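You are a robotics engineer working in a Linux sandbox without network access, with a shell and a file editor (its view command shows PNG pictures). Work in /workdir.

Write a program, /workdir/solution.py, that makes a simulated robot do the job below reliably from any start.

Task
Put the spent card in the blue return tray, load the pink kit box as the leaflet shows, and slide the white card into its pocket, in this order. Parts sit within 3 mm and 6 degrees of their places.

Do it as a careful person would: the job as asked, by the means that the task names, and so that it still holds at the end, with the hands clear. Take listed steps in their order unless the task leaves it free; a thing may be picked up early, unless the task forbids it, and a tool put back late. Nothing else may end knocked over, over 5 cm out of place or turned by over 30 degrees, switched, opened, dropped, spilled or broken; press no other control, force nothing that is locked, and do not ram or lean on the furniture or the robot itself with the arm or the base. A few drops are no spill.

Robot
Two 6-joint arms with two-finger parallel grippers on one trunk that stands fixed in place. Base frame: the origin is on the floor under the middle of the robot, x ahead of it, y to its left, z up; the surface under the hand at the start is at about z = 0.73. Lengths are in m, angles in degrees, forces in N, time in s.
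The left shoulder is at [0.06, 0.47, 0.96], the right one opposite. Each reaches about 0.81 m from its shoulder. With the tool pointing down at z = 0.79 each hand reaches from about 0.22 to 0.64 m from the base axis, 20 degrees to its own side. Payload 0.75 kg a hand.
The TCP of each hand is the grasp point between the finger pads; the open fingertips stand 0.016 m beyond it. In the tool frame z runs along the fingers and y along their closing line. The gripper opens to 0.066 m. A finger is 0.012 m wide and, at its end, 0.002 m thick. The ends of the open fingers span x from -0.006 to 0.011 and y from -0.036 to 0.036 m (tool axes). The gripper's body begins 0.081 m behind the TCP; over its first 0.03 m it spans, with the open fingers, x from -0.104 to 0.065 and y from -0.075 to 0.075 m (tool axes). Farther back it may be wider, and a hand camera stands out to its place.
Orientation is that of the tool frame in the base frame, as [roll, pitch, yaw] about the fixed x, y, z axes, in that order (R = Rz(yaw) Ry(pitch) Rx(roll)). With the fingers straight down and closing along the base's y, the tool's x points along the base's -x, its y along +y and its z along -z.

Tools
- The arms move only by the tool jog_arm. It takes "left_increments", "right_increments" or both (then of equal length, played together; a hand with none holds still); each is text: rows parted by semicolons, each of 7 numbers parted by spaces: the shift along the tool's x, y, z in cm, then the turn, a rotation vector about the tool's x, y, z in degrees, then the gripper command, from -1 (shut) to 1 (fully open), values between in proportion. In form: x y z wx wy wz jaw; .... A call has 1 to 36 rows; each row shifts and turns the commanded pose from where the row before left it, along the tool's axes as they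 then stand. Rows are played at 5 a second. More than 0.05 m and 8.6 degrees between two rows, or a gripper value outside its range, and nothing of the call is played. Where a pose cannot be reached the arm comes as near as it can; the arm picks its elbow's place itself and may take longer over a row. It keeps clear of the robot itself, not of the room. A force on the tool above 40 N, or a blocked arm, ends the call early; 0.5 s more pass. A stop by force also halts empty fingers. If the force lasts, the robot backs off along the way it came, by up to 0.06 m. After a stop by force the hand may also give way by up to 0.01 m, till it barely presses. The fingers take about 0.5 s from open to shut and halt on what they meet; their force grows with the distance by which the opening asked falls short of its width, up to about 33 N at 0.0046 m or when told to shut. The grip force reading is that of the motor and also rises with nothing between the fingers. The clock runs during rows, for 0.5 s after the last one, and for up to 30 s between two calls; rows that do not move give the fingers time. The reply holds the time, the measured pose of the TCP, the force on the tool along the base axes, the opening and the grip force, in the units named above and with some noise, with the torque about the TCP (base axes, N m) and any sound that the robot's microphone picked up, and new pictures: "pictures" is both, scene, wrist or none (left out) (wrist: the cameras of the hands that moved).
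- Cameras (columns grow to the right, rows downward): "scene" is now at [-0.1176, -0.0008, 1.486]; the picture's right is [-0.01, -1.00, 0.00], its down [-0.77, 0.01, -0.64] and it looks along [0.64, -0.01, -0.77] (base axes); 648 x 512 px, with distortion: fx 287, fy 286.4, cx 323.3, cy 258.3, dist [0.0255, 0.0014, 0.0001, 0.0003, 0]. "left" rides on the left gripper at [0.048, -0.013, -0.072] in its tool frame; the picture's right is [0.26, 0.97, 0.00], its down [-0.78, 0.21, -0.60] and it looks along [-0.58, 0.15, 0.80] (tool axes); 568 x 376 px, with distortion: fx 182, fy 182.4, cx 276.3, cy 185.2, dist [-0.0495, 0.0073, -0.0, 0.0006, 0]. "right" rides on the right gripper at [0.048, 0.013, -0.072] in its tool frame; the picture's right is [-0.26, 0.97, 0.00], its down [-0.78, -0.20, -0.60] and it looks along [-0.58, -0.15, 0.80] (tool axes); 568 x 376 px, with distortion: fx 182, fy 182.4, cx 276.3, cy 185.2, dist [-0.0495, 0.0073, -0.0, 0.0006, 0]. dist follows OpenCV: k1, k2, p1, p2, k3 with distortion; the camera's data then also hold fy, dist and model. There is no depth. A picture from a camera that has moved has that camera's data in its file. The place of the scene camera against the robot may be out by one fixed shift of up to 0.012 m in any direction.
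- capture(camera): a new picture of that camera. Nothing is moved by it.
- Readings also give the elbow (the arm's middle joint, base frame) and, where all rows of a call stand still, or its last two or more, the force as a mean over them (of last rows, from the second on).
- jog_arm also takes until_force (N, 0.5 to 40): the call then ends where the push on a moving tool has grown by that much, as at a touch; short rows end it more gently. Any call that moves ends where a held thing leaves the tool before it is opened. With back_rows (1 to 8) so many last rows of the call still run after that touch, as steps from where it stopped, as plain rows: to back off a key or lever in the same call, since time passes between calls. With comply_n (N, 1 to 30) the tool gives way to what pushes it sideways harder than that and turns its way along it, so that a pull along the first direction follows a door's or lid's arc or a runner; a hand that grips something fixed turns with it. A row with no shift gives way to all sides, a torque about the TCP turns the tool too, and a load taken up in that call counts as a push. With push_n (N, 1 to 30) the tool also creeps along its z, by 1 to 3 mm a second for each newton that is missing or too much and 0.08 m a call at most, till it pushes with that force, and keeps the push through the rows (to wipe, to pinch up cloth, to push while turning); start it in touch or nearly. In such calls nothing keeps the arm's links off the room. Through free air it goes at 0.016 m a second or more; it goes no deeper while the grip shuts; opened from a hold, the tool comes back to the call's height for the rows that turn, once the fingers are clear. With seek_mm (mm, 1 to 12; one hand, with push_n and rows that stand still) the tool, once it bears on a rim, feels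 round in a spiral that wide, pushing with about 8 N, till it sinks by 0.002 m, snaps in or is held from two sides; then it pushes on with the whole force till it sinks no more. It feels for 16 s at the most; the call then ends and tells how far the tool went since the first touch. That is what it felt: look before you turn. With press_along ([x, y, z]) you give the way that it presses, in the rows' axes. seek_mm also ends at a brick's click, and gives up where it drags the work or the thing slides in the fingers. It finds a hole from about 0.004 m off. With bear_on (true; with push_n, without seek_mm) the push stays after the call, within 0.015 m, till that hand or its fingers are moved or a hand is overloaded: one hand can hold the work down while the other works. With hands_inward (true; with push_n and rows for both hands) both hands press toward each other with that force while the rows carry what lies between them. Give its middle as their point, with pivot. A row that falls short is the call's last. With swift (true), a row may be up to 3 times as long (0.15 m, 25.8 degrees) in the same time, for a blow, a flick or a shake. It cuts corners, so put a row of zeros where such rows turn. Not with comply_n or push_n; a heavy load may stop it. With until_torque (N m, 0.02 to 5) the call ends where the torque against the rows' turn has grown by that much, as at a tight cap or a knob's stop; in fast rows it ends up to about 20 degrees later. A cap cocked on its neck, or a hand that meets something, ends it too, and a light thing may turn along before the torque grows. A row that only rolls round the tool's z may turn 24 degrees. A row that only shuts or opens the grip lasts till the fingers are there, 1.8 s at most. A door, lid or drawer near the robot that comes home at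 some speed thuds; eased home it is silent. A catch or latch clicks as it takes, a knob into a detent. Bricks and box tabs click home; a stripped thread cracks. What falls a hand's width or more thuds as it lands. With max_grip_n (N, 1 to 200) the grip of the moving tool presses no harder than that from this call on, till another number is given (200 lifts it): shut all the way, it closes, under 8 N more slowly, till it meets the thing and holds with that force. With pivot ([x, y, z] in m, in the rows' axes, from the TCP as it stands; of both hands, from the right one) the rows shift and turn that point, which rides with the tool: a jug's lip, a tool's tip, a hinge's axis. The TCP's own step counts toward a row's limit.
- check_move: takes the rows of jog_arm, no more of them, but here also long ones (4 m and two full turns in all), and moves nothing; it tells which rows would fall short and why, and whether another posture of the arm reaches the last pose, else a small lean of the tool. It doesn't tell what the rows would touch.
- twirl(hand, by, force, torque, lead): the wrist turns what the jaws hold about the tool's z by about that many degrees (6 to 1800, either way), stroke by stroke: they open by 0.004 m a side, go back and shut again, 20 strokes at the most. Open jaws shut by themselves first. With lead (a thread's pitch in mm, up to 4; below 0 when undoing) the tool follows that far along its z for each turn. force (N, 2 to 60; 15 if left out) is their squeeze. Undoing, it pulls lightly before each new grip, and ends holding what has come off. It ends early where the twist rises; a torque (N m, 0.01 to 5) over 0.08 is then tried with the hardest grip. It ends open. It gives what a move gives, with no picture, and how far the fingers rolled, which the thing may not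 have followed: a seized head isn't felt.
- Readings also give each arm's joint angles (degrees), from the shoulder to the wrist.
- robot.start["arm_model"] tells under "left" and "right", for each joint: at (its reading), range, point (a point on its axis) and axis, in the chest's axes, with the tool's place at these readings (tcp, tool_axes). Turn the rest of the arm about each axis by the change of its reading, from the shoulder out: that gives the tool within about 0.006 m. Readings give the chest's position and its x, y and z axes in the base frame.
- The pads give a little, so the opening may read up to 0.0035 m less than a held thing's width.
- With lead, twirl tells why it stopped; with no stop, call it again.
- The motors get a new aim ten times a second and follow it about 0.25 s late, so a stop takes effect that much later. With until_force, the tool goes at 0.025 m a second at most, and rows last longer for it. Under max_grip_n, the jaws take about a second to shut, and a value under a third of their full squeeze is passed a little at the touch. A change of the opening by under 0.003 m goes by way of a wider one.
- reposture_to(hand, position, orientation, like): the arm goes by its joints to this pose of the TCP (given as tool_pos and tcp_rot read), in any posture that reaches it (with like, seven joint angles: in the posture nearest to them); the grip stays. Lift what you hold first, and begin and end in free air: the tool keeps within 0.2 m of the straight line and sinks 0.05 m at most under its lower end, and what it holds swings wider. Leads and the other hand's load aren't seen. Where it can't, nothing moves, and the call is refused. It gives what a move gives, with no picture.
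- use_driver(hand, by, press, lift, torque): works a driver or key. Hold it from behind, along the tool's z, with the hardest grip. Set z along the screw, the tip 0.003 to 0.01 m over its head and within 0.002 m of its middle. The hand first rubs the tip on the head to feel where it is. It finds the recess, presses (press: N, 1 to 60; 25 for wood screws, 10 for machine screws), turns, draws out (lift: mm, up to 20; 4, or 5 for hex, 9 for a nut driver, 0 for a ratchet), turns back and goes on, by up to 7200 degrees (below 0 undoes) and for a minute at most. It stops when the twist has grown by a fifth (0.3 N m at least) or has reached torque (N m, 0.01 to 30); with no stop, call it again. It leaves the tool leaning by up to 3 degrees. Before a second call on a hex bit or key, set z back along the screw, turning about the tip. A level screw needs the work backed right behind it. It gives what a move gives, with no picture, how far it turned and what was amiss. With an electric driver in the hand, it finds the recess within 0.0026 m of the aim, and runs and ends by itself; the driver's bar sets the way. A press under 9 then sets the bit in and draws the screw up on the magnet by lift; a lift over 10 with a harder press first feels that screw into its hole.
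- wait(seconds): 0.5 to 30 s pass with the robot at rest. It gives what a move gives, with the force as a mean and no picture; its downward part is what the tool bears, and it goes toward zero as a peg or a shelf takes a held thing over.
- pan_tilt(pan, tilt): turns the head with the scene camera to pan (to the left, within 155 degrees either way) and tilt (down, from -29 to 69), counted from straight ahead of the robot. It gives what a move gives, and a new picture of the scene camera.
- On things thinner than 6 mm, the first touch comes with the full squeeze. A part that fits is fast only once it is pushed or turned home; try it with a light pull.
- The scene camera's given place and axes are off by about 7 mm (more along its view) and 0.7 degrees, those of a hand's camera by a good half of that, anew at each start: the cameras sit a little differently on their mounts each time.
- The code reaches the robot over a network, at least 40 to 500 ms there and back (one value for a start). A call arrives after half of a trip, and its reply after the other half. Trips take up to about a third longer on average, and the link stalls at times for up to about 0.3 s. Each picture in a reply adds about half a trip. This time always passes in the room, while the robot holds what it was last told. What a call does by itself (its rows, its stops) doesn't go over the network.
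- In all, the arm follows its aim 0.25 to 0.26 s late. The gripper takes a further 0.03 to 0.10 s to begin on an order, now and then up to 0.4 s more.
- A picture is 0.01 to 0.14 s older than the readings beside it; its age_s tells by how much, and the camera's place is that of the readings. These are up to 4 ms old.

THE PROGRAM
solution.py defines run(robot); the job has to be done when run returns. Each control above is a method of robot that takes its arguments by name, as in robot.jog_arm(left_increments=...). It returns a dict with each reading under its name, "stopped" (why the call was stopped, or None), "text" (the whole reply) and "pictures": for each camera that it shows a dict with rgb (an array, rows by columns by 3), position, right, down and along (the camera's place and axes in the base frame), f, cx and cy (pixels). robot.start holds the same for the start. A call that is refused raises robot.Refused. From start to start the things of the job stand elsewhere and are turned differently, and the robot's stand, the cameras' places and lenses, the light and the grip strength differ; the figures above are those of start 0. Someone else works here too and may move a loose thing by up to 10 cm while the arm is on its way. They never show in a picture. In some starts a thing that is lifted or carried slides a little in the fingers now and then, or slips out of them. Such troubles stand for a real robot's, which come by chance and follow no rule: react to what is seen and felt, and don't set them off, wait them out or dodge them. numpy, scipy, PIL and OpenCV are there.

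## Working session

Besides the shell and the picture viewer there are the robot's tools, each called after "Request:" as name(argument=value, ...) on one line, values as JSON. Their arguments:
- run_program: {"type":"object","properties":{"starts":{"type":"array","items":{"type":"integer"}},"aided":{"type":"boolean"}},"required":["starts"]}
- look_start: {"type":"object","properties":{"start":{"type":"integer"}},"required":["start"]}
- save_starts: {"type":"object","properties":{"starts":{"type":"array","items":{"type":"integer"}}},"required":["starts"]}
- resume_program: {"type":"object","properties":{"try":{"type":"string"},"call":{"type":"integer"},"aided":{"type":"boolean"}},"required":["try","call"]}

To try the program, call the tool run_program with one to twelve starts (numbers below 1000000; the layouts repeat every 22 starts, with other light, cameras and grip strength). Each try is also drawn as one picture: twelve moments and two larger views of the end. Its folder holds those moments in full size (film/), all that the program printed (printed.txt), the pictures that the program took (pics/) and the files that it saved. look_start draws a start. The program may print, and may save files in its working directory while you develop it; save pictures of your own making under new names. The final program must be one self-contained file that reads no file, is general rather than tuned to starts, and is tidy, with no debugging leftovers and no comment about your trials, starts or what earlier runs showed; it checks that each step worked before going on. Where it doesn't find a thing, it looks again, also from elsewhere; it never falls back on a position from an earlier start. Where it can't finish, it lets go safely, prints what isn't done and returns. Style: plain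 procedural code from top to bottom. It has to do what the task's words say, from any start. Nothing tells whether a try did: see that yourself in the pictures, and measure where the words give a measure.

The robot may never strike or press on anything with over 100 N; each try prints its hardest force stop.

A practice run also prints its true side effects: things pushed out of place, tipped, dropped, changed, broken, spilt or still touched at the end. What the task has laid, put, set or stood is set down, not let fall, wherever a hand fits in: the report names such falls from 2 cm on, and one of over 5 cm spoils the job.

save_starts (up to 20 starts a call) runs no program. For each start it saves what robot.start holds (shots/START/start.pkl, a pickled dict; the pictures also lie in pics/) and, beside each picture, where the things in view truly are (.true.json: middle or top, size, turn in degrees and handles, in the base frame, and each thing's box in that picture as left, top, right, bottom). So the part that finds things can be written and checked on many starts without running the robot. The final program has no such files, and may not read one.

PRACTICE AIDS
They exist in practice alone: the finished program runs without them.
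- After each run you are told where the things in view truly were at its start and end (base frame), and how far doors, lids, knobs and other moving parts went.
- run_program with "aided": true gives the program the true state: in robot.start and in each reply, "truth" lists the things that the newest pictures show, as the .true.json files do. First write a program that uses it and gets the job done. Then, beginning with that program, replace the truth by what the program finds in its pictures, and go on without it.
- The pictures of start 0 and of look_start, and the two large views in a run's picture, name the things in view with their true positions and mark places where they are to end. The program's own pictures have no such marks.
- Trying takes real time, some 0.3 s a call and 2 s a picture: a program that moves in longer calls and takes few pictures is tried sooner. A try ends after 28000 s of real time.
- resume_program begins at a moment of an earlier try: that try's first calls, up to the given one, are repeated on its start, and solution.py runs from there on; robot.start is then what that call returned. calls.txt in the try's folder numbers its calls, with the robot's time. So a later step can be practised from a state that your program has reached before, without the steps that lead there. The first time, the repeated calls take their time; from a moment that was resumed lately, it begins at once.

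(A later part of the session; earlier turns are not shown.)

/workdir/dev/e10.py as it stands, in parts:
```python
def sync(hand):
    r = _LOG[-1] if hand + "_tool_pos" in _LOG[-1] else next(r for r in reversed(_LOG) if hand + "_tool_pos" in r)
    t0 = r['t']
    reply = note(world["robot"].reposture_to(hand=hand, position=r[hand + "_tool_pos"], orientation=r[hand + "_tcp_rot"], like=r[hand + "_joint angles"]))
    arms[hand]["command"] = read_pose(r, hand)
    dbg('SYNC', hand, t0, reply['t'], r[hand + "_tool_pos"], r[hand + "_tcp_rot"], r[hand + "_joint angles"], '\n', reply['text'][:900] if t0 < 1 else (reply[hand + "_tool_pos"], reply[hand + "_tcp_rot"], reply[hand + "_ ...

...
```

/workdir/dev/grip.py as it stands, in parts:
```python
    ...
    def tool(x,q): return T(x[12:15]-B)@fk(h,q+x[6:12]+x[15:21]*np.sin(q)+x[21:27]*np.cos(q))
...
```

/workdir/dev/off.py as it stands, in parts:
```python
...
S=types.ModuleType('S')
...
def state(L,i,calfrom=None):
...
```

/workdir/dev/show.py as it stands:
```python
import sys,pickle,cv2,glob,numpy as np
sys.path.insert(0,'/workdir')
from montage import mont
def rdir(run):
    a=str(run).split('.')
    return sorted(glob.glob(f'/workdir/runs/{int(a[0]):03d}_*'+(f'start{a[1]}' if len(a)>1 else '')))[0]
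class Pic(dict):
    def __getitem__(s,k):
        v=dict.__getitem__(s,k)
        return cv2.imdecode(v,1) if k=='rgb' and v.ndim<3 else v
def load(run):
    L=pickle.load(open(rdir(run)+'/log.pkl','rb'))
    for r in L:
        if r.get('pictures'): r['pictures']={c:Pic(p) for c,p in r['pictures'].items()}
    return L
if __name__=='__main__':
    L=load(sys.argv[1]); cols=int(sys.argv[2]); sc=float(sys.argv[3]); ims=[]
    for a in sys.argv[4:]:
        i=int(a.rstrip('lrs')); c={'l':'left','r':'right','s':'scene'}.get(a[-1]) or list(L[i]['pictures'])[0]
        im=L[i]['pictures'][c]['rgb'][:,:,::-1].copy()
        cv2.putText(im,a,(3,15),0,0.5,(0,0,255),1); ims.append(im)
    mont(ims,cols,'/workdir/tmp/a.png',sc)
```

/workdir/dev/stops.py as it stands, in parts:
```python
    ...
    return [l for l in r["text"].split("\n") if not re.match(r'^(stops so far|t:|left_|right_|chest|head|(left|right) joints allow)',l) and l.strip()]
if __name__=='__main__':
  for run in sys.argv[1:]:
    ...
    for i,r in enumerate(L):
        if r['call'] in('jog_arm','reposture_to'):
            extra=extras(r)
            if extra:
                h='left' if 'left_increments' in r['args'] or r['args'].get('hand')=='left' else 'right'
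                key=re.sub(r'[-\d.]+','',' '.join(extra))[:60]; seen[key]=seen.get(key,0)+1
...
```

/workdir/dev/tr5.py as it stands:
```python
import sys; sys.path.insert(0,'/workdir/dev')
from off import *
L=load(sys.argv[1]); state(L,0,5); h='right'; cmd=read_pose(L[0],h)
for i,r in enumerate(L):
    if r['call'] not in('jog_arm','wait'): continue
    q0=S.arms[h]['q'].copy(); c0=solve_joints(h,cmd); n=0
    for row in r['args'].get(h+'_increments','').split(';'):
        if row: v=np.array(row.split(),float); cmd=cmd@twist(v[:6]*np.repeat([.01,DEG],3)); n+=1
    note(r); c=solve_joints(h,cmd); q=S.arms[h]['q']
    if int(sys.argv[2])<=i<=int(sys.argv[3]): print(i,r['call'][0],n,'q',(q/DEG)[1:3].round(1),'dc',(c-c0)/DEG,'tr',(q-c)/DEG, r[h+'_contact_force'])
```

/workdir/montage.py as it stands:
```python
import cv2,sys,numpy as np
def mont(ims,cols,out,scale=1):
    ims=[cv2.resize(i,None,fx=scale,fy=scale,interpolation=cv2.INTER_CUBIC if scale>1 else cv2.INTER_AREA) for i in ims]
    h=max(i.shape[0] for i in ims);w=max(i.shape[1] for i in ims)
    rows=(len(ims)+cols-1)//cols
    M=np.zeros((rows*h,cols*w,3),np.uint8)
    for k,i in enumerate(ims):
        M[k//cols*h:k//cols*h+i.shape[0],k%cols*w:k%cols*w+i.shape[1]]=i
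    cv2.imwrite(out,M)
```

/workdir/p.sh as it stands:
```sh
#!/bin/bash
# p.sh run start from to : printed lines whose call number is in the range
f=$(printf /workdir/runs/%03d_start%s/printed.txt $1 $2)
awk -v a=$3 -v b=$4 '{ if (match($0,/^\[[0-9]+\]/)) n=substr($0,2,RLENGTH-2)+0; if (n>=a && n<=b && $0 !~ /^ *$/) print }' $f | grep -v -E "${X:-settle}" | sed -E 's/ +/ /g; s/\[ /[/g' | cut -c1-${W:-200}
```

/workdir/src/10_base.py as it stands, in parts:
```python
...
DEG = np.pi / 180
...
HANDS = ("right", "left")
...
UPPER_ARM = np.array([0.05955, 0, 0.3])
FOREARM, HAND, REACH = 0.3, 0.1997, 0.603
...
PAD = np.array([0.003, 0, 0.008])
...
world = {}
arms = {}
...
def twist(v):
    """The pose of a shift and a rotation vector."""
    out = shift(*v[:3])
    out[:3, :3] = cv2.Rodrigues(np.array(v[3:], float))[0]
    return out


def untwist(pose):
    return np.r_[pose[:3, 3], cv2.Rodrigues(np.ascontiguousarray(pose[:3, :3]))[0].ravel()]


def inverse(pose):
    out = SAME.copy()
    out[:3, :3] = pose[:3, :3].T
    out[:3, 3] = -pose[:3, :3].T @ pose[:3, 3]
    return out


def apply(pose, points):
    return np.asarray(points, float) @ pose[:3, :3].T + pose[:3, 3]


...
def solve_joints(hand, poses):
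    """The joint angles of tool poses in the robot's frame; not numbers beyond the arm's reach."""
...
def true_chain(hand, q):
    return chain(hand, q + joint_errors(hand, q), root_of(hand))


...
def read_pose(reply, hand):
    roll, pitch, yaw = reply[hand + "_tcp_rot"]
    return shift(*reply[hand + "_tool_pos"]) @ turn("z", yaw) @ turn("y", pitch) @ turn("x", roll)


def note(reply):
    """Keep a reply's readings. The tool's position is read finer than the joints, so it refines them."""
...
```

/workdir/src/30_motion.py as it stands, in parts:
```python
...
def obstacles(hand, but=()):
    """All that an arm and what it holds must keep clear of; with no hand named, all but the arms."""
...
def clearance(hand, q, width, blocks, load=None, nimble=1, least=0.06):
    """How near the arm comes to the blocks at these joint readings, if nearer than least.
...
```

```bash
cd /workdir && export OPENBLAS_NUM_THREADS=1 && ./p.sh 15 40 465 486 | cut -c1-220; ls runs/015_start40 runs/015_start40/film | head -30; python3 - <<'EOF'
import sys; sys.path.insert(0,'/workdir/dev')
from off import *
L=load('15.40'); print([ (i,list(r['pictures'])) for i,r in enumerate(L) if r.get('pictures') and 465<i<495])
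state(L,474); h='left'; tool,fr=true_chain(h,S.arms[h]['q'])
B=inverse(S.world['base'])
print('base',S.world['base'][:3,3])
for n,f in zip('waist upper elbow fore wrist roll'.split(),fr): print(n,f[:3,3]*1e3,apply(B,f[:3,3])*1e3)
print(tool[:3,3],L[474]['left_elbow'],L[474]['left_tool_pos'])
print(clearance(h,S.arms[h]['q'],.03,obstacles(h)))
EOF
```

```text
[465] locate stopper (2.3 -1.6 107.2 | yaw 120.6 lean 3.7) moved [1.83 0.96 -0.72 1.62 -4.32 0.27] 62 0.51 0.56 (148, 0.73) w 21.9
[465] SNAG 0.007213574996416866
Setback: the left arm does not reach.
[465] SETBACK None
[465] truth [([68, -1, 97], 149.0, 0), ([-83, -277, 4], 125.0, 0), ([-5, 1, 101], 147.0, 15)]
[467] locate stopper (-0.1 -0.2 106.3 | yaw 120.9 lean 9.6) moved [2.6 1.44 -0.96 2.77 -5.31 0.5 ] 75 0.65 0.67 (142, 0.71) w 21.9
[467] PLAN stopper (-0.1 -0.2 106.3 | yaw 120.9 lean 9.6) -36.2 left carry [12.29 4.86 19.48] (-246.0 -6.6 25.6 | yaw -164.4 lean 115.2) -> rest (-228.0 0.0 0.0 | yaw 0.0 lean 0.0)
[470] locate stopper (-225.1 -6.1 40.3 | yaw 178.7 lean 1.2) moved [1.19 0.87 -1.27 -0.57 -1.22 -0.68] 76 0.76 0.79 ('nobox', 0) w 22.0
[471] stage 0 [2.43 -1.79 1.36] [-2.6, 8.8, 1.8]
[472] locate stopper (-227.7 -2.8 25.7 | yaw 179.2 lean 2.7) moved [2.14 1. -0.64 1.05 -2.46 -0.71] 67 0.87 0.80 ('nobox', 0) w 22.0
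[475] stage 1 [4.28 -0.58 9.73] [-2.0, 7.8, 2.7]
[476] locate stopper (-223.3 -0.6 17.8 | yaw 179.9 lean 2.0) moved [-0.41 0.01 0.07 0.68 -0.19 -0.35] 68 0.93 0.78 ('nobox', 0) w 22.0
[482] stage 2 [4.57 0.11 20.58] [-2.3, 8.9, 2.5]
[483] locate stopper (-223.1 0.3 18.7 | yaw 179.8 lean 1.0) moved [-0.31 -0.14 0.16 -0.59 -0.02 -0.47] 68 0.85 0.76 ('nobox', 0) w 22.0
[485] PLAN stopper (-228.0 0.0 0.0 | yaw 180.0 lean 0.0) -4.8 left take [0. 0. 21.5] (-229.5 -0.8 29.9 | yaw -150.0 lean 148.0) -> goal (0.0 0.0 97.0 | yaw 0.0 lean 0.0)
runs/015_start40:
calls.txt
film
film.png
log.pkl
pics
printed.txt
solution.py

runs/015_start40/film:
00_0s.png
01_41s.png
02_76s.png
03_105s.png
04_151s.png
05_209s.png
06_344s.png
07_480s.png
08_643s.png
09_751s.png
10_887s.png
11_1034s.png
[(467, ['left']), (470, ['left']), (472, ['left']), (476, ['left']), (483, ['left']), (487, ['left']), (489, ['left'])]
base [-0.63 -0.05 -0.73]
waist [-561.51  416.69  233.1 ] [ 66.51 472.09 963.1 ]
upper [-561.51  416.69  233.1 ] [ 66.51 472.09 963.1 ]
elbow [-478.75  139.32  331.92] [ 152.69  195.76 1061.92]
fore [-419.15  -60.42  116.17] [214.74  -3.23 846.17]
wrist [-419.15  -60.42  116.17] [214.74  -3.23 846.17]
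roll [-419.15  -60.42  116.17] [214.74  -3.23 846.17]
[-0.24 -0.    0.05] [0.1437, 0.1966, 1.0639] [0.3787, 0.0527, 0.772]
-0.0008590825485388365
```

```bash
cd /workdir && ./p.sh 15 38 178 270 | grep -v "fallen?" | cut -c1-190; ./p.sh 15 38 0 178 | grep -E "w [0-9]" | cut -c1-150
```

```text
[178] PLAN pin (-228.0 -120.0 0.0 | yaw 130.0 lean 0.0) -0.4 left take [0. 0. 27.] (-230.3 -121.9 35.0 | yaw 40.0 lean 180.0) -> goal (-70.0 110.0 94.0 | yaw 0.0 lean 0.0)
[182] locate pin (-226.0 -125.7 1.9 | yaw 130.0 lean 0.0) moved [-5.65 2.17 1.93 -0.01 0.01 -0. ] 92 0.79 0.75 ('nobox', 0) 
[184] locate pin (-226.0 -125.6 2.1 | yaw 130.0 lean 0.0) moved [0.07 -0.06 0.19 0. 0.02 -0. ] 186 0.75 0.73 ('nobox', 0) 
[188] locate pin (-227.5 -125.6 23.1 | yaw 130.3 lean 1.5) moved [-0.08 1.23 -2.57 0.35 -1.36 -0.02] 62 0.87 0.74 ('nobox', 0) w 19.0
[188] PLAN pin (-227.5 -125.6 23.1 | yaw 130.3 lean 1.5) -0.0 left carry [0.74 -0.84 27.08] (-68.5 108.1 129.0 | yaw 149.7 lean 178.6) -> goal (-70.0 110.0 94.0 | yaw 0.0 lean 0.0)
[191] locate pin (-69.1 107.3 132.9 | yaw -119.8 lean 0.6) moved [0.06 0.13 -0.93 -0.67 0.81 -0.01] 63 0.83 0.78 (151, 0.73) w 19.0
[193] stage 0 [-0.61 -0.42 -0.71] [1.7, -1.7, -0.2]
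[194] locate pin (-70.3 109.6 115.5 | yaw -120.2 lean 0.6) moved [-0.22 0.1 -0.33 -0.07 0.41 0. ] 63 0.86 0.80 (124, 0.61) w 19.0
[195] stage 1 [0.05 -1.41 1.88] [1.0, -1.7, 1.2]
[196] locate pin (-70.0 108.8 114.9 | yaw -120.1 lean 0.2) moved [-0.09 -0.11 0.3 0.08 0.13 0. ] 62 0.87 0.83 (123, 0.6) w 19.0
[201] stage 2 [0.19 -0.33 -0.07] [1.6, -2.8, 3.8]
[202] locate pin (-69.4 109.4 93.8 | yaw -119.9 lean 1.0) moved [-0.03 0.4 0.55 1.14 0.23 -0. ] 24 0.92 0.75 (122, 0.77) w 19.0
[205] locate pin (-69.4 109.7 91.9 | yaw -120.0 lean 1.0) moved [-0.02 0.68 -2.07 -0.94 0.13 0. ] 46 0.90 0.72 (153, 0.71) 
[205] truth [([70, 110, 94], 133.0, 0), ([1, 111, 94], 159.0, 0), ([-69, 110, 94], 37.0, 0)]
[205] PLAN stopper (-231.6 -217.0 2.9 | yaw 36.8 lean 0.0) -1.6 left take [-0. 0. 21.5] (-231.2 -217.6 32.9 | yaw 126.8 lean 164.0) -> goal (70.0 0.0 97.0 | yaw 0.0 lean 0.0)
[207] locate stopper (-231.4 -216.7 -0.3 | yaw 36.1 lean 0.0) moved [0.32 0.11 -3.12 -0.02 0. -0.67] 100 0.78 0.74 ('nobox', 0) 
[209] locate stopper (-230.5 -217.7 -1.1 | yaw 34.4 lean 0.0) moved [0.16 -1.3 -0.86 0.02 0.01 -1.74] 199 0.74 0.72 ('nobox', 0) 
[214] locate stopper (-229.6 -218.6 16.1 | yaw 34.3 lean 7.5) moved [0.43 -2.18 -2.62 -7.67 0.16 -0.1 ] 71 0.87 0.73 ('nobox', 0) w 22.6
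[214] PLAN stopper (-229.6 -218.6 16.1 | yaw 34.3 lean 7.5) -10.1 left carry [-0.51 -2. 24.37] (69.7 -0.0 133.9 | yaw 150.0 lean 164.5) -> goal (70.0 0.0 101.0 | yaw 0.2 lean 7.0)
Setback: the left arm stopped: stopped in row 11 (left hand): the held thing left the tool; the commanded pose is now the measured one.
[215] SETBACK 499.5
[215] truth [([-201, -512, 0], -169.0, 0), ([-224, -64, 0], 8.0, 0), ([-115, -521, 0], -30.0, 0)]
[227] truth [([-201, -512, 0], -169.0, 0), ([-224, -64, 0], 8.0, 0), ([-115, -521, 0], -30.0, 0)]
[227] PLAN stopper (-223.1 -63.3 1.5 | yaw -10.3 lean 0.0) -4.7 left take [-0. 0. 21.5] (-224.8 -63.3 31.4 | yaw 179.7 lean 148.0) -> goal (70.0 0.0 97.0 | yaw 0.0 lean 0.0)
[231] locate stopper (-224.1 -64.8 1.4 | yaw -21.6 lean 0.0) moved [-0.79 -1.62 -0.16 0.02 -0.02 -11.25] 106 0.87 0.77 ('nobox', 55) 
[231] PLAN stopper (-224.1 -64.8 1.4 | yaw -21.6 lean 0.0) -4.6 left take [0. 0. 21.5] (-225.7 -64.2 31.2 | yaw 158.4 lean 148.0) -> goal (70.0 0.0 97.0 | yaw 0.0 lean 0.0)
[233] locate stopper (-225.3 -65.4 0.9 | yaw -21.5 lean 0.0) moved [-0.83 -1.02 -0.49 0.01 -0.02 0.1 ] 108 0.82 0.72 ('nobox', 33) 
[235] locate stopper (-225.4 -65.2 0.8 | yaw -21.8 lean 0.1) moved [-0.18 0.1 -0.12 0.02 -0.02 -0.25] 218 0.85 0.73 ('nobox', 0) 
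[239] locate stopper (-232.9 -64.4 22.5 | yaw -22.5 lean 2.7) moved [-8. 0.56 0.92 0.62 2.87 -0.71] 79 0.91 0.86 ('nobox', 0) w 20.3
[239] PLAN stopper (-232.9 -64.4 22.5 | yaw -22.5 lean 2.7) -3.1 left carry [9.07 -0.21 21.09] (73.4 -6.1 130.4 | yaw 121.4 lean 145.2) -> goal (70.0 0.0 101.0 | yaw 0.0 lean 0.0)
Setback: the left arm stopped: stopped in row 9 (left hand): the held thing left the tool; the commanded pose is now the measured one.
[240] SETBACK 591.6
[240] truth [([-201, -512, 0], -169.0, 0), ([-203, -127, -8], -27.0, 94), ([-115, -521, 0], -30.0, 0)]
[252] truth [([-201, -512, 0], -169.0, 0), ([-203, -127, -8], -27.0, 94), ([-115, -521, 0], -30.0, 0)]
[252] PLAN stopper (-108.7 -521.7 1.4 | yaw -1.5 lean 0.0) -11.4 right take [0. 0. 21.5] (-106.1 -520.3 30.9 | yaw -151.5 lean 180.0) -> rest (-228.0 -260.0 0.0 | yaw 0.0 lean 0.0)
[254] locate stopper (-115.9 -521.8 1.5 | yaw 0.4 lean 0.0) moved [-7.17 -0.28 0.17 0.01 0. 1.97] 86 0.84 0.72 ('nobox', 0) 
[256] locate stopper (-115.9 -521.9 1.6 | yaw 0.2 lean 0.0) moved [-0.01 -0.12 0.03 0.01 0.01 -0.23] 177 0.80 0.72 ('nobox', 0) 
[260] locate stopper (-115.3 -521.9 22.4 | yaw 0.4 lean 1.6) moved [1.07 -0.33 -2.13 -0.78 1.47 0.19] 61 0.85 0.82 ('nobox', 0) w 22.6
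[260] PLAN stopper (-115.3 -521.9 22.4 | yaw 0.4 lean 1.6) -11.7 right carry [-1.85 -0.09 23.62] (-228.9 -258.9 31.7 | yaw -90.2 lean 178.3) -> rest (-228.0 -260.0 0.0 | yaw 0.0 lean 0.0)
[262] locate stopper (-225.9 -262.1 38.2 | yaw 59.5 lean 1.1) moved [-0.36 0.02 0.59 -0.9 -0.05 -0.41] 59 0.84 0.88 ('nobox', 0) w 22.6
[263] stage 0 [1.08 -0.43 0.45] [0.9, 1.9, 3.1]
[264] locate stopper (-226.9 -260.4 25.5 | yaw 60.1 lean 0.4) moved [0. 0. 0. 0. 0. 0.] 49 0.00 0.01 ('nobox', 0) w 0.0
[264] locate stopper (-226.5 -279.6 42.9 | yaw 60.5 lean 3.1) moved [-16.34 -10.04 17.45 -1.59 2.51 0.43] 64 0.13 0.07 ('nobox', 0) w 0.0
Setback: the stopper does not show in the right hand.
[264] SETBACK None
[264] truth [([-201, -512, 0], -169.0, 0), ([-203, -127, -8], -27.0, 94), ([-372, -305, -729], -31.0, 88)]
Traceback (most recent call last):
 File "solution.py", line 1798, in achieve
 advance(goal)
 ~~~~~~~^^^^^^
 File "solution.py", line 1776, in advance
 put(thing["hand"], place, tool, goal)
 ~~~^^^^^^^^^^^^^^^^^^^^^^^^^^^^^^^^^^
 File "solution.py", line 1676, in put
 lower(hand, end, way_in(kind, place), helpers)
 ~~~~~^^^^^^^^^^^^^^^^^^^^^^^^^^^^^^^^^^^^^^^^^
 File "solution.py", line 1641, in lower
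 check_hold(hand, helpers)
 ~~~~~~~~~~^^^^^^^^^^^^^^^
 File "solution.py", line 1549, in check_hold
 raise Trouble(f"the {thing['kind']} does not show in the {hand} hand")
<run_path>.Trouble: the stopper does not show in the right hand
During handling of the above exception, another exception occurred:
Traceback (most recent call last):
 File "solution.py", line 1849, in run
 try: _main(_Rec(robot))
 ~~~~~^^^^^^^^^^^^^
 File "solution.py", line 1821, in run
 achieve(goal)
 ~~~~~~~^^^^^^
 File "solution.py", line 1803, in achieve
 take_stock()
 ~~~~~~~~~~^^
 File "solution.py", line 1786, in take_stock
 grip(hand, 0, rest=2)
 ~~~~^^^^^^^^^^^^^^^^^
 File "solution.py", line 932, in grip
 play(hand, [], rest)
 ~~~~^^^^^^^^^^^^^^^^
 File "solution.py", line 774, in play
 raise Trouble(f"the {hand} arm stopped: {reply['stopped']}")
<run_path>.Trouble: the right arm stopped: stopped in row 1 (right hand): the held thing left the tool; the commanded pose is now the measured one
cpu 90.804680036 wall 714.7951579093933 calls 266 pics 105
[42] tray (167.6 -370.5 0.0 | yaw 116.9 lean 0.0) (156.0 -376.8 -1.6 | yaw 118.0 lean 0.2) 0.90
[56] part? bump stop 0.52 (-138.8 -236.2 2.0 | yaw 0.0 lean 0.0) 0.75 (-140.2 -236.6 0.6 | yaw -0.0 lean 0.0)
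[56] part? pin 0.51 (-218.8 -268.8 2.0 | yaw 0.0 lean 0.0) 0.67 (-217.0 -268.3 1.1 | yaw -0.0 lean 0.0)
[56] part? stopper 0.50 (-111.3 -521.2 2.0 | yaw 0.0 lean 0.0) 0.67 (-108.7 -521.7 1.4 | yaw -1.5 lean 0.0)
[56] part? pin 0.50 (-108.8 -326.2 2.0 | yaw 0.0 lean 0.0) 0.70 (-109.8 -326.3 2.5 | yaw 0.0 lean 0.0)
[56] part? bump stop 0.48 (-236.3 -388.8 2.0 | yaw 0.0 lean 0.0) 0.65 (-234.5 -387.6 -0.2 | yaw 0.0 lean 0.0)
[56] part? stopper 0.45 (-231.2 -216.2 2.0 | yaw 0.0 lean 0.0) 0.80 (-231.6 -217.0 2.9 | yaw 36.8 lean 0.0)
[56] part? stopper 0.44 (-196.2 -511.2 2.0 | yaw 0.0 lean 0.0) 0.66 (-194.5 -512.4 1.8 | yaw 39.9 lean 0.0)
[56] part? pin 0.44 (-41.3 -383.8 2.0 | yaw 0.0 lean 0.0) 0.61 (-42.7 -383.7 1.6 | yaw -0.0 lean 0.0)
[56] spent card (-152.0 0.0 140.0 | yaw 90.0 lean 0.0)
[56] tray (156.0 -376.8 -1.6 | yaw 118.0 lean 0.2)
[56] pin (-109.8 -326.3 2.5 | yaw 0.0 lean 0.0)
[56] bump stop (-234.5 -387.6 -0.2 | yaw 0.0 lean 0.0)
[56] stopper (-231.6 -217.0 2.9 | yaw 36.8 lean 0.0)
[56] stopper (-194.5 -512.4 1.8 | yaw 39.9 lean 0.0)
[56] PLAN spent card (-152.0 0.0 140.0 | yaw 90.0 lean 0.0) -5.5 right take [-95. 0. 59.] (-152.0 -93.1 207.3 | yaw -90.0 lean 172.0) -> goal (189.6 -
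[58] locate spent card (-148.4 -5.9 139.8 | yaw 90.0 lean 1.9) moved [-5.91 -3.62 -0.22 -1.88 -0.03 -0.03] 47 0.85 0.81 (333, 0.93) 
[60] locate spent card (-147.9 -6.3 139.8 | yaw 90.0 lean 2.2) moved [-0.35 -0.46 -0.04 -0.32 -0.04 -0.02] 77 0.79 0.84 (291, 0.88) 
[65] locate spent card (-151.4 -2.3 192.9 | yaw 89.9 lean 1.9) moved [5.13 0.82 -4.16 0.76 1. 0.21] 111 0.86 0.79 (276, 0.98) w 0.4
[65] PLAN spent card (-151.4 -2.3 192.9 | yaw 89.9 lean 1.9) -1.0 right carry [-99.28 0.37 60.85] (113.6 -288.6 61.3 | yaw 113.4 lean 149.5) -> goal (
[68] locate tray (154.4 -382.7 0.0 | yaw 118.8 lean 0.2) moved [-4.46 4.18 1.65 -0.01 0.05 0.83] 74 0.77 0.84 ('nobox', 0) 
[70] locate spent card (183.9 -356.6 80.8 | yaw -61.9 lean 28.8) moved [1.22 -1.98 0.12 -1.1 0.36 -0.34] 35 0.94 0.73 ('nobox', 0) w 0.5
[74] locate spent card (186.7 -364.0 50.8 | yaw -61.2 lean 29.7) moved [0.05 -0.17 0.07 -0.11 -0.05 -0.08] 33 0.70 0.54 ('nobox', 0) w 0.5
[87] yellow 0.94034094
[87] PLAN pin (-217.0 -268.3 1.1 | yaw -0.0 lean 0.0) -1.3 left take [0. 0. 27.] (-217.6 -266.8 36.5 | yaw 110.0 lean 148.0) -> goal (70.0 110.0 94.0 
[99] locate pin (-214.2 -270.4 20.4 | yaw -0.1 lean 1.7) moved [0.52 -0.1 1.11 -2.09 -1.14 -0.17] 85 0.78 0.67 ('nobox', 0) w 19.1
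[99] PLAN pin (-214.2 -270.4 20.4 | yaw -0.1 lean 1.7) -0.3 left carry [0.43 -2.01 26.3 ] (70.7 110.0 128.7 | yaw -159.4 lean 150.1) -> goal (70.0 110
[101] locate pin (66.7 107.4 133.7 | yaw 89.6 lean 1.7) moved [-0.25 0.46 0.43 0.44 0.58 0.14] 87 0.73 0.67 (107, 0.81) w 19.1
[103] locate pin (69.2 108.3 119.0 | yaw 90.5 lean 2.3) moved [-0.2 0.18 -0.04 0.73 1.39 0.39] 88 0.68 0.65 (103, 0.87) w 19.1
[106] locate pin (69.1 107.7 112.1 | yaw 90.0 lean 0.8) moved [-0.01 -0.21 -0.16 0.01 0.31 0.12] 88 0.69 0.67 (98, 0.85) w 19.1
[112] locate pin (70.4 109.4 95.1 | yaw 90.1 lean 1.3) moved [-0.49 0.32 0.29 -1.12 -0.05 0.14] 38 0.82 0.58 (75, 0.78) w 19.1
[115] locate pin (70.4 110.0 93.7 | yaw 90.0 lean 1.4) moved [-0. -0.37 -0.34 -0.83 -1.17 0.01] 57 0.81 0.72 (134, 0.8) 
[115] PLAN pin (-109.8 -326.3 2.5 | yaw 0.0 lean 0.0) -8.8 right take [0. 0. 27.] (-107.5 -324.3 37.5 | yaw -140.0 lean 180.0) -> rest (-228.0 -120.0 
[120] locate pin (-109.6 -326.5 2.8 | yaw 0.0 lean 0.1) moved [-0.1 0.12 0.11 0.02 0.04 -0. ] 184 0.79 0.70 ('nobox', 0) 
[124] locate pin (-109.7 -326.4 25.6 | yaw -0.5 lean 3.7) moved [0.4 -0.87 -1.71 -2.58 2.83 -0.07] 65 0.75 0.72 ('nobox', 0) w 18.9
[124] PLAN pin (-109.7 -326.4 25.6 | yaw -0.5 lean 3.7) -9.2 right carry [-2.45 -0.97 28.54] (-228.3 -120.8 36.7 | yaw -19.6 lean 176.2) -> rest (-228
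[126] locate pin (-225.3 -121.2 38.8 | yaw 119.9 lean 1.3) moved [0.59 0.31 -1.35 -0.35 0.17 0. ] 65 0.82 0.66 ('nobox', 0) w 18.9
[128] locate pin (-226.7 -119.9 26.5 | yaw 119.7 lean 0.9) moved [0.07 -0.01 -0.21 0.94 0.31 -0.22] 68 0.94 0.71 ('nobox', 0) w 18.9
[130] locate pin (-226.2 -120.0 9.4 | yaw 120.0 lean 0.1) moved [0.11 0.06 -0.02 0.19 -0.04 -0.03] 68 0.78 0.68 ('nobox', 0) w 18.9
[132] locate pin (-226.1 -120.2 -1.0 | yaw 120.1 lean 0.4) moved [0.02 -0.04 0.02 -0.05 -0.05 0. ] 68 0.81 0.72 ('nobox', 0) w 18.9
[134] PLAN pin (-228.0 -120.0 0.0 | yaw 120.0 lean 0.0) -0.3 left take [0. 0. 27.] (-227.6 -120.5 35.5 | yaw 130.0 lean 164.0) -> goal (0.0 110.0 94.0
[137] locate pin (-223.2 -125.0 -0.8 | yaw 120.0 lean 0.0) moved [-6.7 -1.66 -0.84 0.01 0.01 -0. ] 103 0.77 0.67 ('nobox', 0) 
[139] locate pin (-223.1 -125.0 -1.3 | yaw 120.0 lean 0.0) moved [-0.08 -0.05 -0.5 0.01 0. 0. ] 205 0.75 0.69 ('nobox', 0) 
[143] locate pin (-220.9 -126.2 19.2 | yaw 119.9 lean 2.9) moved [-2.66 -1.02 0.52 -0.79 3.05 -0.11] 72 0.73 0.67 ('nobox', 0) w 19.1
[143] PLAN pin (-220.9 -126.2 19.2 | yaw 119.9 lean 2.9) -0.0 left carry [0.36 0.5 26.49] (0.4 109.3 129.0 | yaw 150.0 lean 166.9) -> goal (0.0 110.0 
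[145] locate pin (-4.0 107.4 134.3 | yaw 140.0 lean 0.9) moved [0.21 0.35 -0.01 -0.07 -0.66 -0.06] 72 0.67 0.66 (177, 0.8) w 18.9
[147] locate pin (-2.1 110.2 119.7 | yaw 140.3 lean 2.0) moved [2.52 0.48 0.69 0.78 -1.71 0.13] 74 0.82 0.73 (171, 0.83) w 18.9
[150] locate pin (1.3 109.4 114.8 | yaw 139.6 lean 0.4) moved [0.01 -0.03 0.02 0.03 0.04 0.01] 73 0.86 0.74 (157, 0.79) w 18.9
[153] locate pin (0.8 110.1 93.9 | yaw 139.8 lean 0.6) moved [-0. 0.01 0.24 -0.14 0.41 -0.02] 29 0.83 0.75 (138, 0.81) w 18.9
[156] locate pin (0.9 110.3 93.4 | yaw 140.0 lean 0.7) moved [-0.46 -0.83 -0.59 -0.65 -0.34 0. ] 52 0.85 0.75 (204, 0.8) 
[156] PLAN pin (-42.7 -383.7 1.6 | yaw -0.0 lean 0.0) -9.0 right take [0. 0. 27.] (-39.9 -382.7 36.6 | yaw -160.0 lean 180.0) -> rest (-228.0 -120.0 0
[161] locate pin (-41.7 -383.3 3.8 | yaw 0.0 lean 0.1) moved [-0.16 0.04 0.54 0.01 0.04 0. ] 186 0.83 0.72 ('nobox', 0) 
[166] locate pin (-38.6 -383.2 26.2 | yaw 0.1 lean 1.8) moved [1.81 -0.9 -0.79 -1.32 -1.02 0.06] 65 0.83 0.80 ('nobox', 0) w 18.8
[166] PLAN pin (-38.6 -383.2 26.2 | yaw 0.1 lean 1.8) -9.0 right carry [-0.32 0.55 29.56] (-230.7 -118.8 37.5 | yaw -30.1 lean 178.1) -> rest (-228.0 
[168] locate pin (-221.8 -122.3 35.1 | yaw 129.7 lean 1.0) moved [-0.5 0.54 -6.66 0.9 0.01 -0. ] 64 0.77 0.75 ('nobox', 0) w 18.5
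[170] locate pin (-223.7 -119.7 24.6 | yaw 130.0 lean 4.0) moved [-0.19 -0.2 -1.66 0.03 3.6 0.09] 72 0.70 0.73 ('nobox', 0) w 18.5
[174] locate pin (-227.2 -120.0 6.6 | yaw 129.9 lean 0.4) moved [1.07 -0.5 -1.47 -0.46 -0. -0.04] 72 0.74 0.77 ('nobox', 0) w 18.5
[176] locate pin (-229.8 -120.9 -4.1 | yaw 130.0 lean 1.1) moved [1.71 -0.19 -0.53 -0.23 -1.47 -0.01] 69 0.80 0.81 ('nobox', 0) w 18.5
[178] PLAN pin (-228.0 -120.0 0.0 | yaw 130.0 lean 0.0) -0.4 left take [0. 0. 27.] (-230.3 -121.9 35.0 | yaw 40.0 lean 180.0) -> goal (-70.0 110.0 94.
```

```bash
cd /workdir && export OPENBLAS_NUM_THREADS=1 && cat > dev/drops.py <<'EOF'
import sys,glob,pickle,os,numpy as np
lo=int(sys.argv[1])
for d in sorted(glob.glob('/workdir/runs/*')):
    if int(os.path.basename(d)[:3])<lo or not os.path.exists(d+'/log.pkl'): continue
    try: L=pickle.load(open(d+'/log.pkl','rb'))
    except Exception as e: continue
    ev=[]; n=0; prev=None
    for i,r in enumerate(L):
        held=[t for t in r.get('things',[]) if t['at']=='hand']
        k=(held[0]['kind'],held[0]['hand']) if held else None
        if k and k!=prev: n+=1
        prev=k
        txt=r.get('text','')
        if 'left the tool' in txt or 'thud' in txt: ev.append('%d %s %s%s'%(i,k,r['tag'][12:26],' thud'*('thud' in txt)))
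    print(os.path.basename(d),'carries',n,ev)
EOF
python3 dev/drops.py 8
```

```text
008_start4 carries 1 []
009_start4 carries 0 []
010_start4 carries 1 []
011_start4 carries 5 []
012_start1 carries 0 []
012_start16 carries 0 []
012_start18 carries 0 []
012_start19 carries 0 []
012_start5 carries 0 []
012_start9 carries 0 []
013_start0 carries 6 []
013_start13 carries 11 ["292 ('bump stop', 'right') travel<hover<p thud"]
013_start3 carries 1 []
013_start4 carries 6 []
013_start6 carries 7 ["223 ('stopper', 'left') travel<hover<p thud"]
013_start8 carries 2 ["95 ('pin', 'right') travel<hover<p thud"]
014_start1 carries 4 []
014_start4 carries 5 []
014_start5 carries 2 ["81 ('divider', 'left') travel<hover<p"]
014_start6 carries 3 ["91 ('divider', 'right') t_go<take<fill thud"]
015_start28 carries 13 []
015_start38 carries 9 ["215 ('stopper', 'left') travel<hover<p", "240 ('stopper', 'left') travel<hover<p", "263 ('stopper', 'right') glide<lower<pu thud", "265 ('stopper', 'right') ke_stock<achie"]
015_start40 carries 14 []
015_start41 carries 23 []
016_start28 carries 0 []
017_start28 carries 0 []
```

View /workdir/runs/015_start38/film.png

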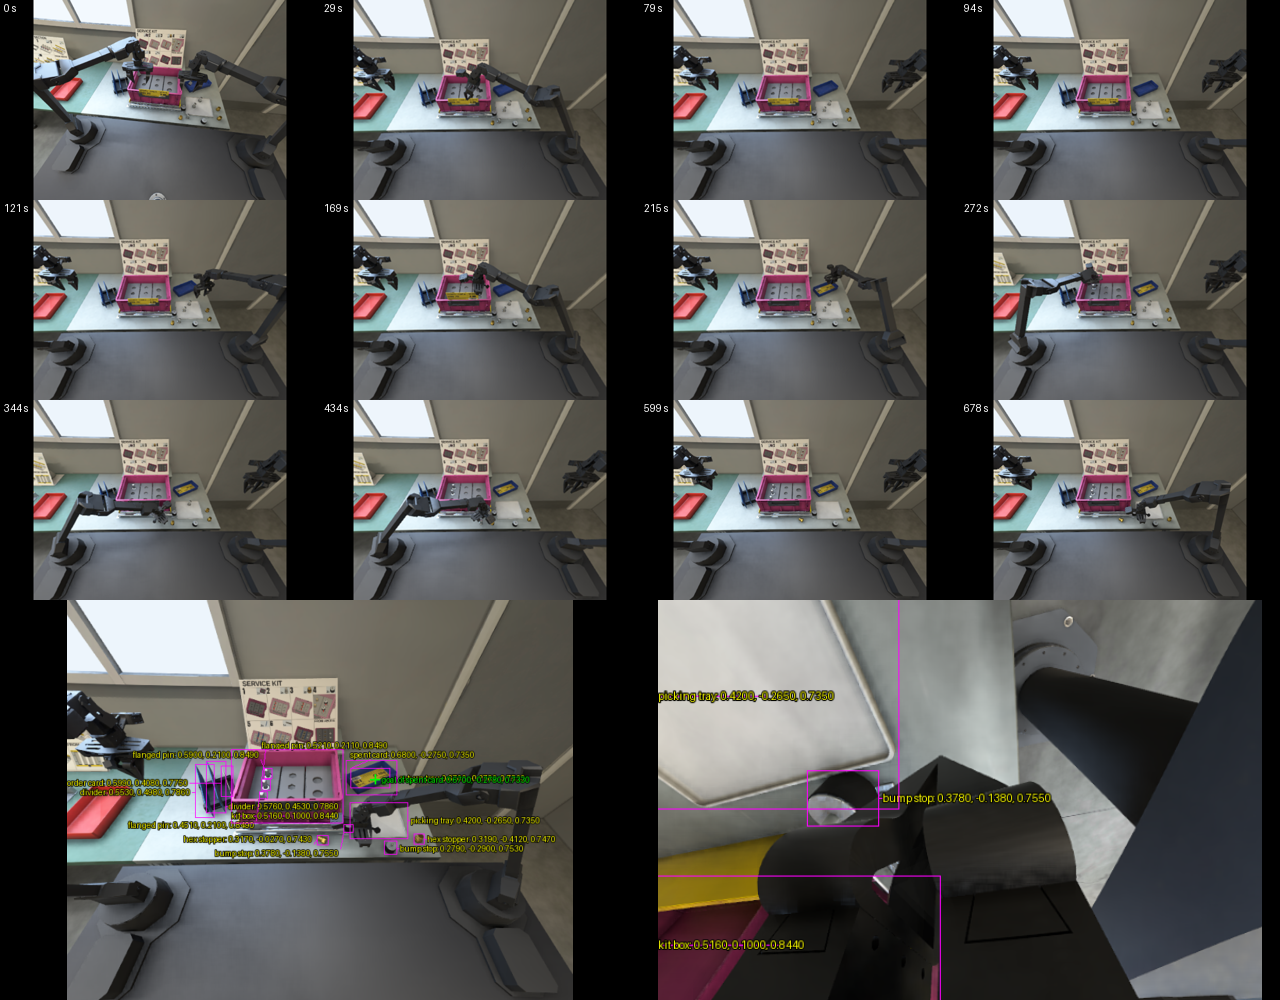

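```bash
cd /workdir && export OPENBLAS_NUM_THREADS=1 && cat > dev/slides2.py <<'EOF'
import sys; sys.path.insert(0,'/workdir/dev')
from off import *
import os
lo=int(sys.argv[1])
for d in sorted(glob.glob('/workdir/runs/*')):
    if int(os.path.basename(d)[:3])<lo or not os.path.exists(d+'/log.pkl'): continue
    L=pickle.load(open(d+'/log.pkl','rb')); prev=None; n=0
    for i,r in enumerate(L):
        held=[t for t in r.get('things',[]) if t['at']=='hand']
        if not held: prev=None; continue
        t=held[0]
        if prev is not None and prev['hand']==t['hand'] and prev['kind']==t['kind']:
            c=apply(inverse(prev['pose']),PAD); dlt=apply(t['pose'],c)-PAD
            if np.linalg.norm(dlt)>0.0045:
                j=max(k for k in range(i) if L[k]['call']=='jog_arm'); h=t['hand']; R=read_pose(L[j],h)[:3,:3]
                if L[j]['tag'].count('lower') and 'pin' in t['kind'] and 0: pass
                print(os.path.basename(d)[:3]+'.'+d.split('start')[1],i,t['kind'][:7],L[j]['tag'][12:24],'tool',(dlt*1e3).round(0),'world',(R@dlt*1e3).round(0),'rot',(untwist(t['pose']@inverse(prev['pose']))[3:]/DEG).round(0),'w',round(L[j][h+'_grip_width']*1e3,1))
        prev=t
EOF
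python3 dev/slides2.py 13 | sed -E 's/ +/ /g' | head -70
```

```text
013.0 143 pin travel<hover tool [-3. -1. 4.] world [-2. 2. -4.] rot [-0. 2. 0.] w 18.6
013.13 201 stopper travel<hover tool [5. 0. 2.] world [-1. -1. -5.] rot [-1. -5. -2.] w 22.2
014.1 137 divider travel<look_ tool [-9. -0. 3.] world [ 9. 0. -0.] rot [-0. 1. -0.] w 1.9
014.1 180 white c glide<lower< tool [ 0. -0. 7.] world [-0. -0. -7.] rot [0. 1. 0.] w 0.0
014.4 99 divider travel<look_ tool [-5. -0. 3.] world [5. 0. 0.] rot [0. 0. 0.] w 1.8
014.5 52 spent c glide<take<r tool [-8. 0. 1.] world [-1. 8. 1.] rot [ 0. -2. -0.] w 0.0
014.6 83 divider glide<take<f tool [ 5. 0. -2.] world [-4. 3. -0.] rot [ 1. 1. -0.] w 2.4
014.6 86 divider travel<take< tool [-5. -1. 3.] world [-1. -6. -0.] rot [-1. 0. 1.] w 2.4
015.28 71 spent c travel<hover tool [6. 1. 2.] world [-1. -6. -3.] rot [ 1. 0. -0.] w 0.2
015.28 364 divider glide<rise<t tool [ 3. -0. -5.] world [-4. 2. 4.] rot [-0. 1. -1.] w 1.8
015.38 66 spent c glide<rise<t tool [-6. -0. 3.] world [ 1. 6. -3.] rot [-1. 1. -0.] w 0.4
015.38 169 pin travel<hover tool [0. 0. 7.] world [ 1. -1. -7.] rot [-1. -0. -0.] w 18.5
015.38 240 stopper glide<rise<t tool [ 5. 0. -4.] world [-6. 3. 1.] rot [-0. 3. 1.] w 20.3
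015.40 66 spent c glide<rise<t tool [ 6. 1. -2.] world [-1. -6. 0.] rot [ 0. -1. -0.] w 0.0
015.40 74 spent c glide<settle tool [ 0. -0. 6.] world [ 3. 1. -5.] rot [-0. 0. -0.] w 0.0
015.40 95 pin glide<rise<t tool [ 1. -1. -6.] world [-1. -1. 6.] rot [ 0. 3. -0.] w 19.1
015.40 119 pin travel<hover tool [-4. 1. 4.] world [ 6. 0. -1.] rot [ 1. 3. -1.] w 18.9
015.40 138 pin glide<lower< tool [ 3. -1. -4.] world [-5. -0. 2.] rot [ 1. 5. -1.] w 18.9
015.40 198 pin travel<hover tool [-3. -1. 3.] world [-1. 2. -4.] rot [-0. 4. 0.] w 18.7
015.40 412 stopper glide<rise<t tool [-6. 0. -2.] world [ 4. -2. 5.] rot [0. 8. 1.] w 21.9
015.40 414 stopper travel<hover tool [-2. 0. 5.] world [ 3. -3. -3.] rot [-0. -1. 0.] w 21.9
015.40 572 stopper ke_stock<ach tool [-11. 0. -2.] world [-11. -1. -2.] rot [ 0. -5. 0.] w 26.6
015.41 448 stopper glide<rise<t tool [-1. 1. 5.] world [ 5. -0. -2.] rot [-0. 3. 1.] w 22.2
015.41 732 divider travel<look_ tool [-1. -0. -7.] world [-3. -0. 6.] rot [-1. 2. -2.] w 1.9
```

```bash
cd /workdir && export OPENBLAS_NUM_THREADS=1 && cat > dev/tr6.py <<'EOF'
import sys; sys.path.insert(0,'/workdir/dev')
from off import *
def data(run):
    L=load(run); state(L,0,5); cmd={h:read_pose(L[0],h) for h in HANDS}; out=[]
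    for i,r in enumerate(L):
        if r['call']=='reposture_to':
            a=r['args']; cmd[a['hand']]=read_pose({a['hand']+'_tool_pos':a['position'],a['hand']+'_tcp_rot':a['orientation']},a['hand']); note(r)
        if r['call']!='jog_arm': 
            if 'left_tool_pos' in r: note(r)
            continue
        h='left' if 'left_increments' in r['args'] else 'right'
        q0=S.arms[h]['q'].copy(); cs=[solve_joints(h,cmd[h])]
        for row in r['args'][h+'_increments'].split(';'):
            v=np.array(row.split(),float); cmd[h]=cmd[h]@twist(v[:6]*np.repeat([.01,DEG],3)); 
            if np.abs(v[:6]).max()>0: cs.append(solve_joints(h,cmd[h]))
        note(r); q=S.arms[h]['q']
        if r['stopped'] or len(cs)<2: continue
        held=[t['kind'] for t in r['things'] if t['at']=='hand' and t['hand']==h]
        out.append(dict(i=i,h=h,q=q.copy(),dq=q-q0,dc=cs[-1]-cs[-2],tr=q-cs[-1],held=held[0] if held else '',tag=r['tag']))
    return out
if __name__=='__main__':
  for run in sys.argv[1:]:
    D=data(run)
    for h in HANDS:
      for j in range(6):
        s=''
        for sg in (1,-1):
            d=[x for x in D if x['h']==h and x['dq'][j]*sg>0.25*DEG and x['dc'][j]*sg>0 and not x['held'] and np.isfinite(x['tr']).all()]
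            if len(d)<6: continue
            q=np.array([x['q'] for x in d]); y=np.array([x['tr'][j] for x in d])/DEG
            reach=UPPER_ARM[0]*np.cos(q[:,1])+UPPER_ARM[2]*np.sin(q[:,1])+FOREARM*np.sin(q[:,1]+q[:,2])
            A=np.c_[np.ones(len(d)),(reach-0.5)*10]; c=np.linalg.lstsq(A,y,rcond=None)[0]
            s+=' | %+d n%3d at.5 %5.2f per.1 %5.2f sd %.2f'%(sg,len(d),*c,(y-A@c).std())
        if s: print(run,h[0],j,s)
EOF
python3 dev/tr6.py 17.28; python3 dev/tr5.py 17.28 150 175 | cut -c1-200
```

```text
17.28 r 0  | +1 n 33 at.5 -0.26 per.1 -0.01 sd 0.09 | -1 n 35 at.5 -0.07 per.1  0.00 sd 0.08
17.28 r 1  | +1 n 38 at.5  0.58 per.1  0.39 sd 0.52 | -1 n 36 at.5  2.73 per.1  0.55 sd 0.23
17.28 r 2  | +1 n 36 at.5 -0.16 per.1 -0.09 sd 0.50 | -1 n 40 at.5  0.38 per.1 -0.35 sd 0.53
17.28 r 3  | +1 n 32 at.5  0.17 per.1  0.25 sd 0.34 | -1 n 39 at.5  0.43 per.1  0.26 sd 0.33
17.28 r 4  | +1 n 35 at.5  0.10 per.1  0.13 sd 0.30 | -1 n 38 at.5  0.42 per.1  0.13 sd 0.27
17.28 r 5  | +1 n 37 at.5 -0.46 per.1 -0.18 sd 0.31 | -1 n 39 at.5 -0.31 per.1 -0.28 sd 0.38
```

```bash
cd /workdir && export OPENBLAS_NUM_THREADS=1 && python3 dev/tr5.py 17.28 40 56 | cut -c1-170;  python3 dev/tr5.py 17.28 108 130 | cut -c1-170
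```

```text
40 w 0 q [  8.6 103.7] dc [0. 0. 0. 0. 0. 0.] tr [-0.17  2.32  0.26  0.01  0.46 -0.54] [0.5, 1.0, -4.1]
41 j 15 q [35.3 60. ] dc [  1.66  28.44 -43.86   2.02  -8.06  -0.57] tr [-0.21  0.63  0.4   0.19  0.55  0.03] [-11.2, 0.9, -1.0]
42 j 6 q [36.6 59.9] dc [0.25 1.12 0.   1.97 2.95 2.53] tr [-0.24  0.75  0.3  -0.28  0.19 -0.1 ] [-13.1, 0.0, -1.6]
43 j 7 q [35.5 60.4] dc [-1.7  -3.29  0.84 -1.75 -2.67 -2.33] tr [-0.25  2.97 -0.07  0.47  0.46 -0.37] [8.9, -0.5, -0.9]
44 w 0 q [35.5 60.4] dc [0. 0. 0. 0. 0. 0.] tr [-0.26  2.94 -0.08  0.37  0.46 -0.37] [11.0, -0.3, 0.3]
45 j 16 q [34.3 54.4] dc [ 1.97 -0.99 -6.56 -0.84 -2.79  3.42] tr [-0.32  2.79  0.52  0.12  0.15 -0.3 ] [8.9, -0.6, -0.3]
46 j 12 q [34.9 58.1] dc [-0.99  2.83  4.45 -0.58  2.8  -6.6 ] tr [-0.08  0.55 -0.23  0.09  0.15  0.  ] [2.9, 0.8, 2.0]
47 w 0 q [34.9 58.2] dc [0. 0. 0. 0. 0. 0.] tr [-0.1   0.56 -0.13  0.11  0.15  0.  ] [2.7, 0.1, 2.6]
48 j 4 q [35.1 58.7] dc [ 0.6   0.    0.63 -1.35  0.48  2.93] tr [-0.26  0.7  -0.29  0.04  0.36 -0.33] [3.0, -0.2, 3.2]
49 j 17 q [34.7 65.5] dc [-1.17 -2.52  6.72  2.61 -0.62 -4.46] tr [-0.11  2.88 -0.19  0.33  0.08 -0.37] [9.0, -0.1, -0.8]
50 w 0 q [34.7 65.5] dc [0. 0. 0. 0. 0. 0.] tr [-0.14  2.84 -0.18  0.43  0.1  -0.37] [7.9, 0.4, -0.3]
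51 j 13 q [35.9 62.3] dc [ 2.66  3.48 -3.84 -0.35  2.02  5.69] tr [-0.29  0.57  0.46  0.08  0.08 -0.36] [-3.0, -0.5, 0.1]
52 j 12 q [35.1 58.5] dc [-1.54 -3.29 -3.7   1.4  -4.05 -1.37] tr [-0.01  3.09  0.36  0.19  0.63 -0.19] [-1.0, 0.2, -3.4]
53 w 0 q [35.  58.5] dc [0. 0. 0. 0. 0. 0.] tr [ 0.    2.99  0.31  0.19  0.57 -0.19] [1.4, 0.3, -3.0]
54 j 11 q [33.4 62. ] dc [-0.66 -1.59  3.83 -2.08  0.69  2.13] tr [-0.12  2.94  0.03  0.37 -0.25 -0.52] [9.5, 0.1, -0.7]
55 j 11 q [36.4 60.6] dc [-0.11  5.37 -1.72 -0.35 -2.56 -4.44] tr [-0.09  0.61  0.34  0.33  0.39  0.02] [-2.1, 0.4, 1.1]
56 w 0 q [36.4 60.7] dc [0. 0. 0. 0. 0. 0.] tr [-0.08  0.59  0.43  0.21 -0.02  0.02] [-3.5, -0.4, 1.3]
108 w 0 q [56.1 31.8] dc [0. 0. 0. 0. 0. 0.] tr [-0.25  1.68 -0.94  0.29  0.59 -0.31] [4.0, 0.1, 1.1]
109 j 6 q [61.3 25.7] dc [ -0.96   6.12  -8.14   1.16 -21.16  -0.19] tr [-0.02  0.72  1.06  0.93  0.23 -0.92] [-7.1, 0.4, 0.2]
110 j 7 q [60.1 25.4] dc [ 1.78 -3.2   0.18  0.5  -0.    1.8 ] tr [-0.22  2.73  0.6   0.43  0.44 -0.71] [-4.2, -0.6, -3.1]
111 j 14 q [61.  21.9] dc [-2.52  4.71 -2.42  0.08 -0.68 -0.43] tr [-0.06 -1.05 -0.48  1.44  0.9  -1.59] [-26.5, 0.1, 0.8]
112 w 0 q [61.  21.9] dc [0. 0. 0. 0. 0. 0.] tr [-0.08 -1.05 -0.48  1.44  0.9  -1.59] [-26.5, 2.3, 0.6]
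113 j 10 q [62.7 23.2] dc [ 0.34 -0.22  2.44  1.92 -0.08 -9.52] tr [-0.22  0.89 -1.6   1.12  1.39 -1.17] [1.5, 0.3, 2.9]
114 j 8 q [62.9 23.6] dc [-0.35 -2.63  0.   -2.12  2.89  8.96] tr [-0.09  3.69 -1.19  1.04  0.92 -1.33] [17.9, -0.5, -0.7]
115 w 0 q [62.8 24.2] dc [0. 0. 0. 0. 0. 0.] tr [-0.09  3.57 -0.59  1.04  0.63 -1.33] [17.3, -1.1, -1.5]
116 j 4 q [62.2 26.1] dc [ 0.    0.01  1.46 -1.65  0.04 -0.36] tr [-0.14  3.01 -0.15  0.19  0.37 -0.47] [6.3, -0.1, -1.3]
117 j 8 q [61.7 27.6] dc [-0.94 -0.52  1.6  -1.96  4.03 -2.72] tr [-0.13  3.06 -0.24  0.96  0.44 -0.85] [6.8, 0.0, -2.1]
118 w 0 q [61.7 27.6] dc [0. 0. 0. 0. 0. 0.] tr [-0.14  3.01 -0.26  0.96  0.43 -0.85] [5.9, 0.1, -2.0]
119 j 17 q [62.8 24.1] dc [ 2.9   3.16 -4.25  5.1  -9.01  5.77] tr [-0.28  0.96  0.51  1.25  0.37 -1.42] [3.4, -1.1, 1.1]
120 j 8 q [62.4 24. ] dc [-1.2  -3.2   1.33 -1.81  4.24 -0.79] tr [-0.19  3.78 -0.91  1.86  0.43 -1.83] [11.3, -0.1, -2.1]
121 w 0 q [62.4 24. ] dc [0. 0. 0. 0. 0. 0.] tr [-0.18  3.75 -0.95  1.86  0.51 -1.83] [11.4, -0.4, -2.2]
122 j 9 q [62.2 22.8] dc [ 1.91  4.42 -2.47 -1.09  0.84 -1.64] tr [-0.31 -0.86  0.33  1.35  0.27 -1.39] [-1.7, 0.1, 4.5]
123 j 9 q [63.5 26.4] dc [-1.54 -0.95  3.58 -0.4  -2.58 -1.63] tr [-0.13  1.42  0.37  0.85  0.17 -0.66] [-4.7, -0.1, -0.2]
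124 w 0 q [63.5 26.1] dc [0. 0. 0. 0. 0. 0.] tr [-0.11  1.36  0.05  0.85  0.47 -0.76] [-12.1, -1.1, -0.4]
125 j 8 q [62.4 22.8] dc [-0.75 -3.11 -2.67  1.62 -0.38 -0.7 ] tr [ 0.03  3.37 -0.56  0.63  0.66 -0.76] [17.0, 0.8, -1.1]
126 j 13 q [64.  26.3] dc [-1.21  3.85  4.34  0.31 -1.28  1.71] tr [-0.04  1.11 -1.44  1.02  1.01 -1.08] [0.8, 0.4, 3.5]
127 w 0 q [64.  26.3] dc [0. 0. 0. 0. 0. 0.] tr [-0.06  1.15 -1.4   1.02  0.92 -1.08] [-0.6, -0.5, 1.4]
128 j 20 q [61.2 22.6] dc [ 1.41 -4.61 -8.2  -3.18  2.01  3.37] tr [-0.59  2.95  3.1   2.5   1.02 -2.65] [2.6, 0.6, -0.8]
```

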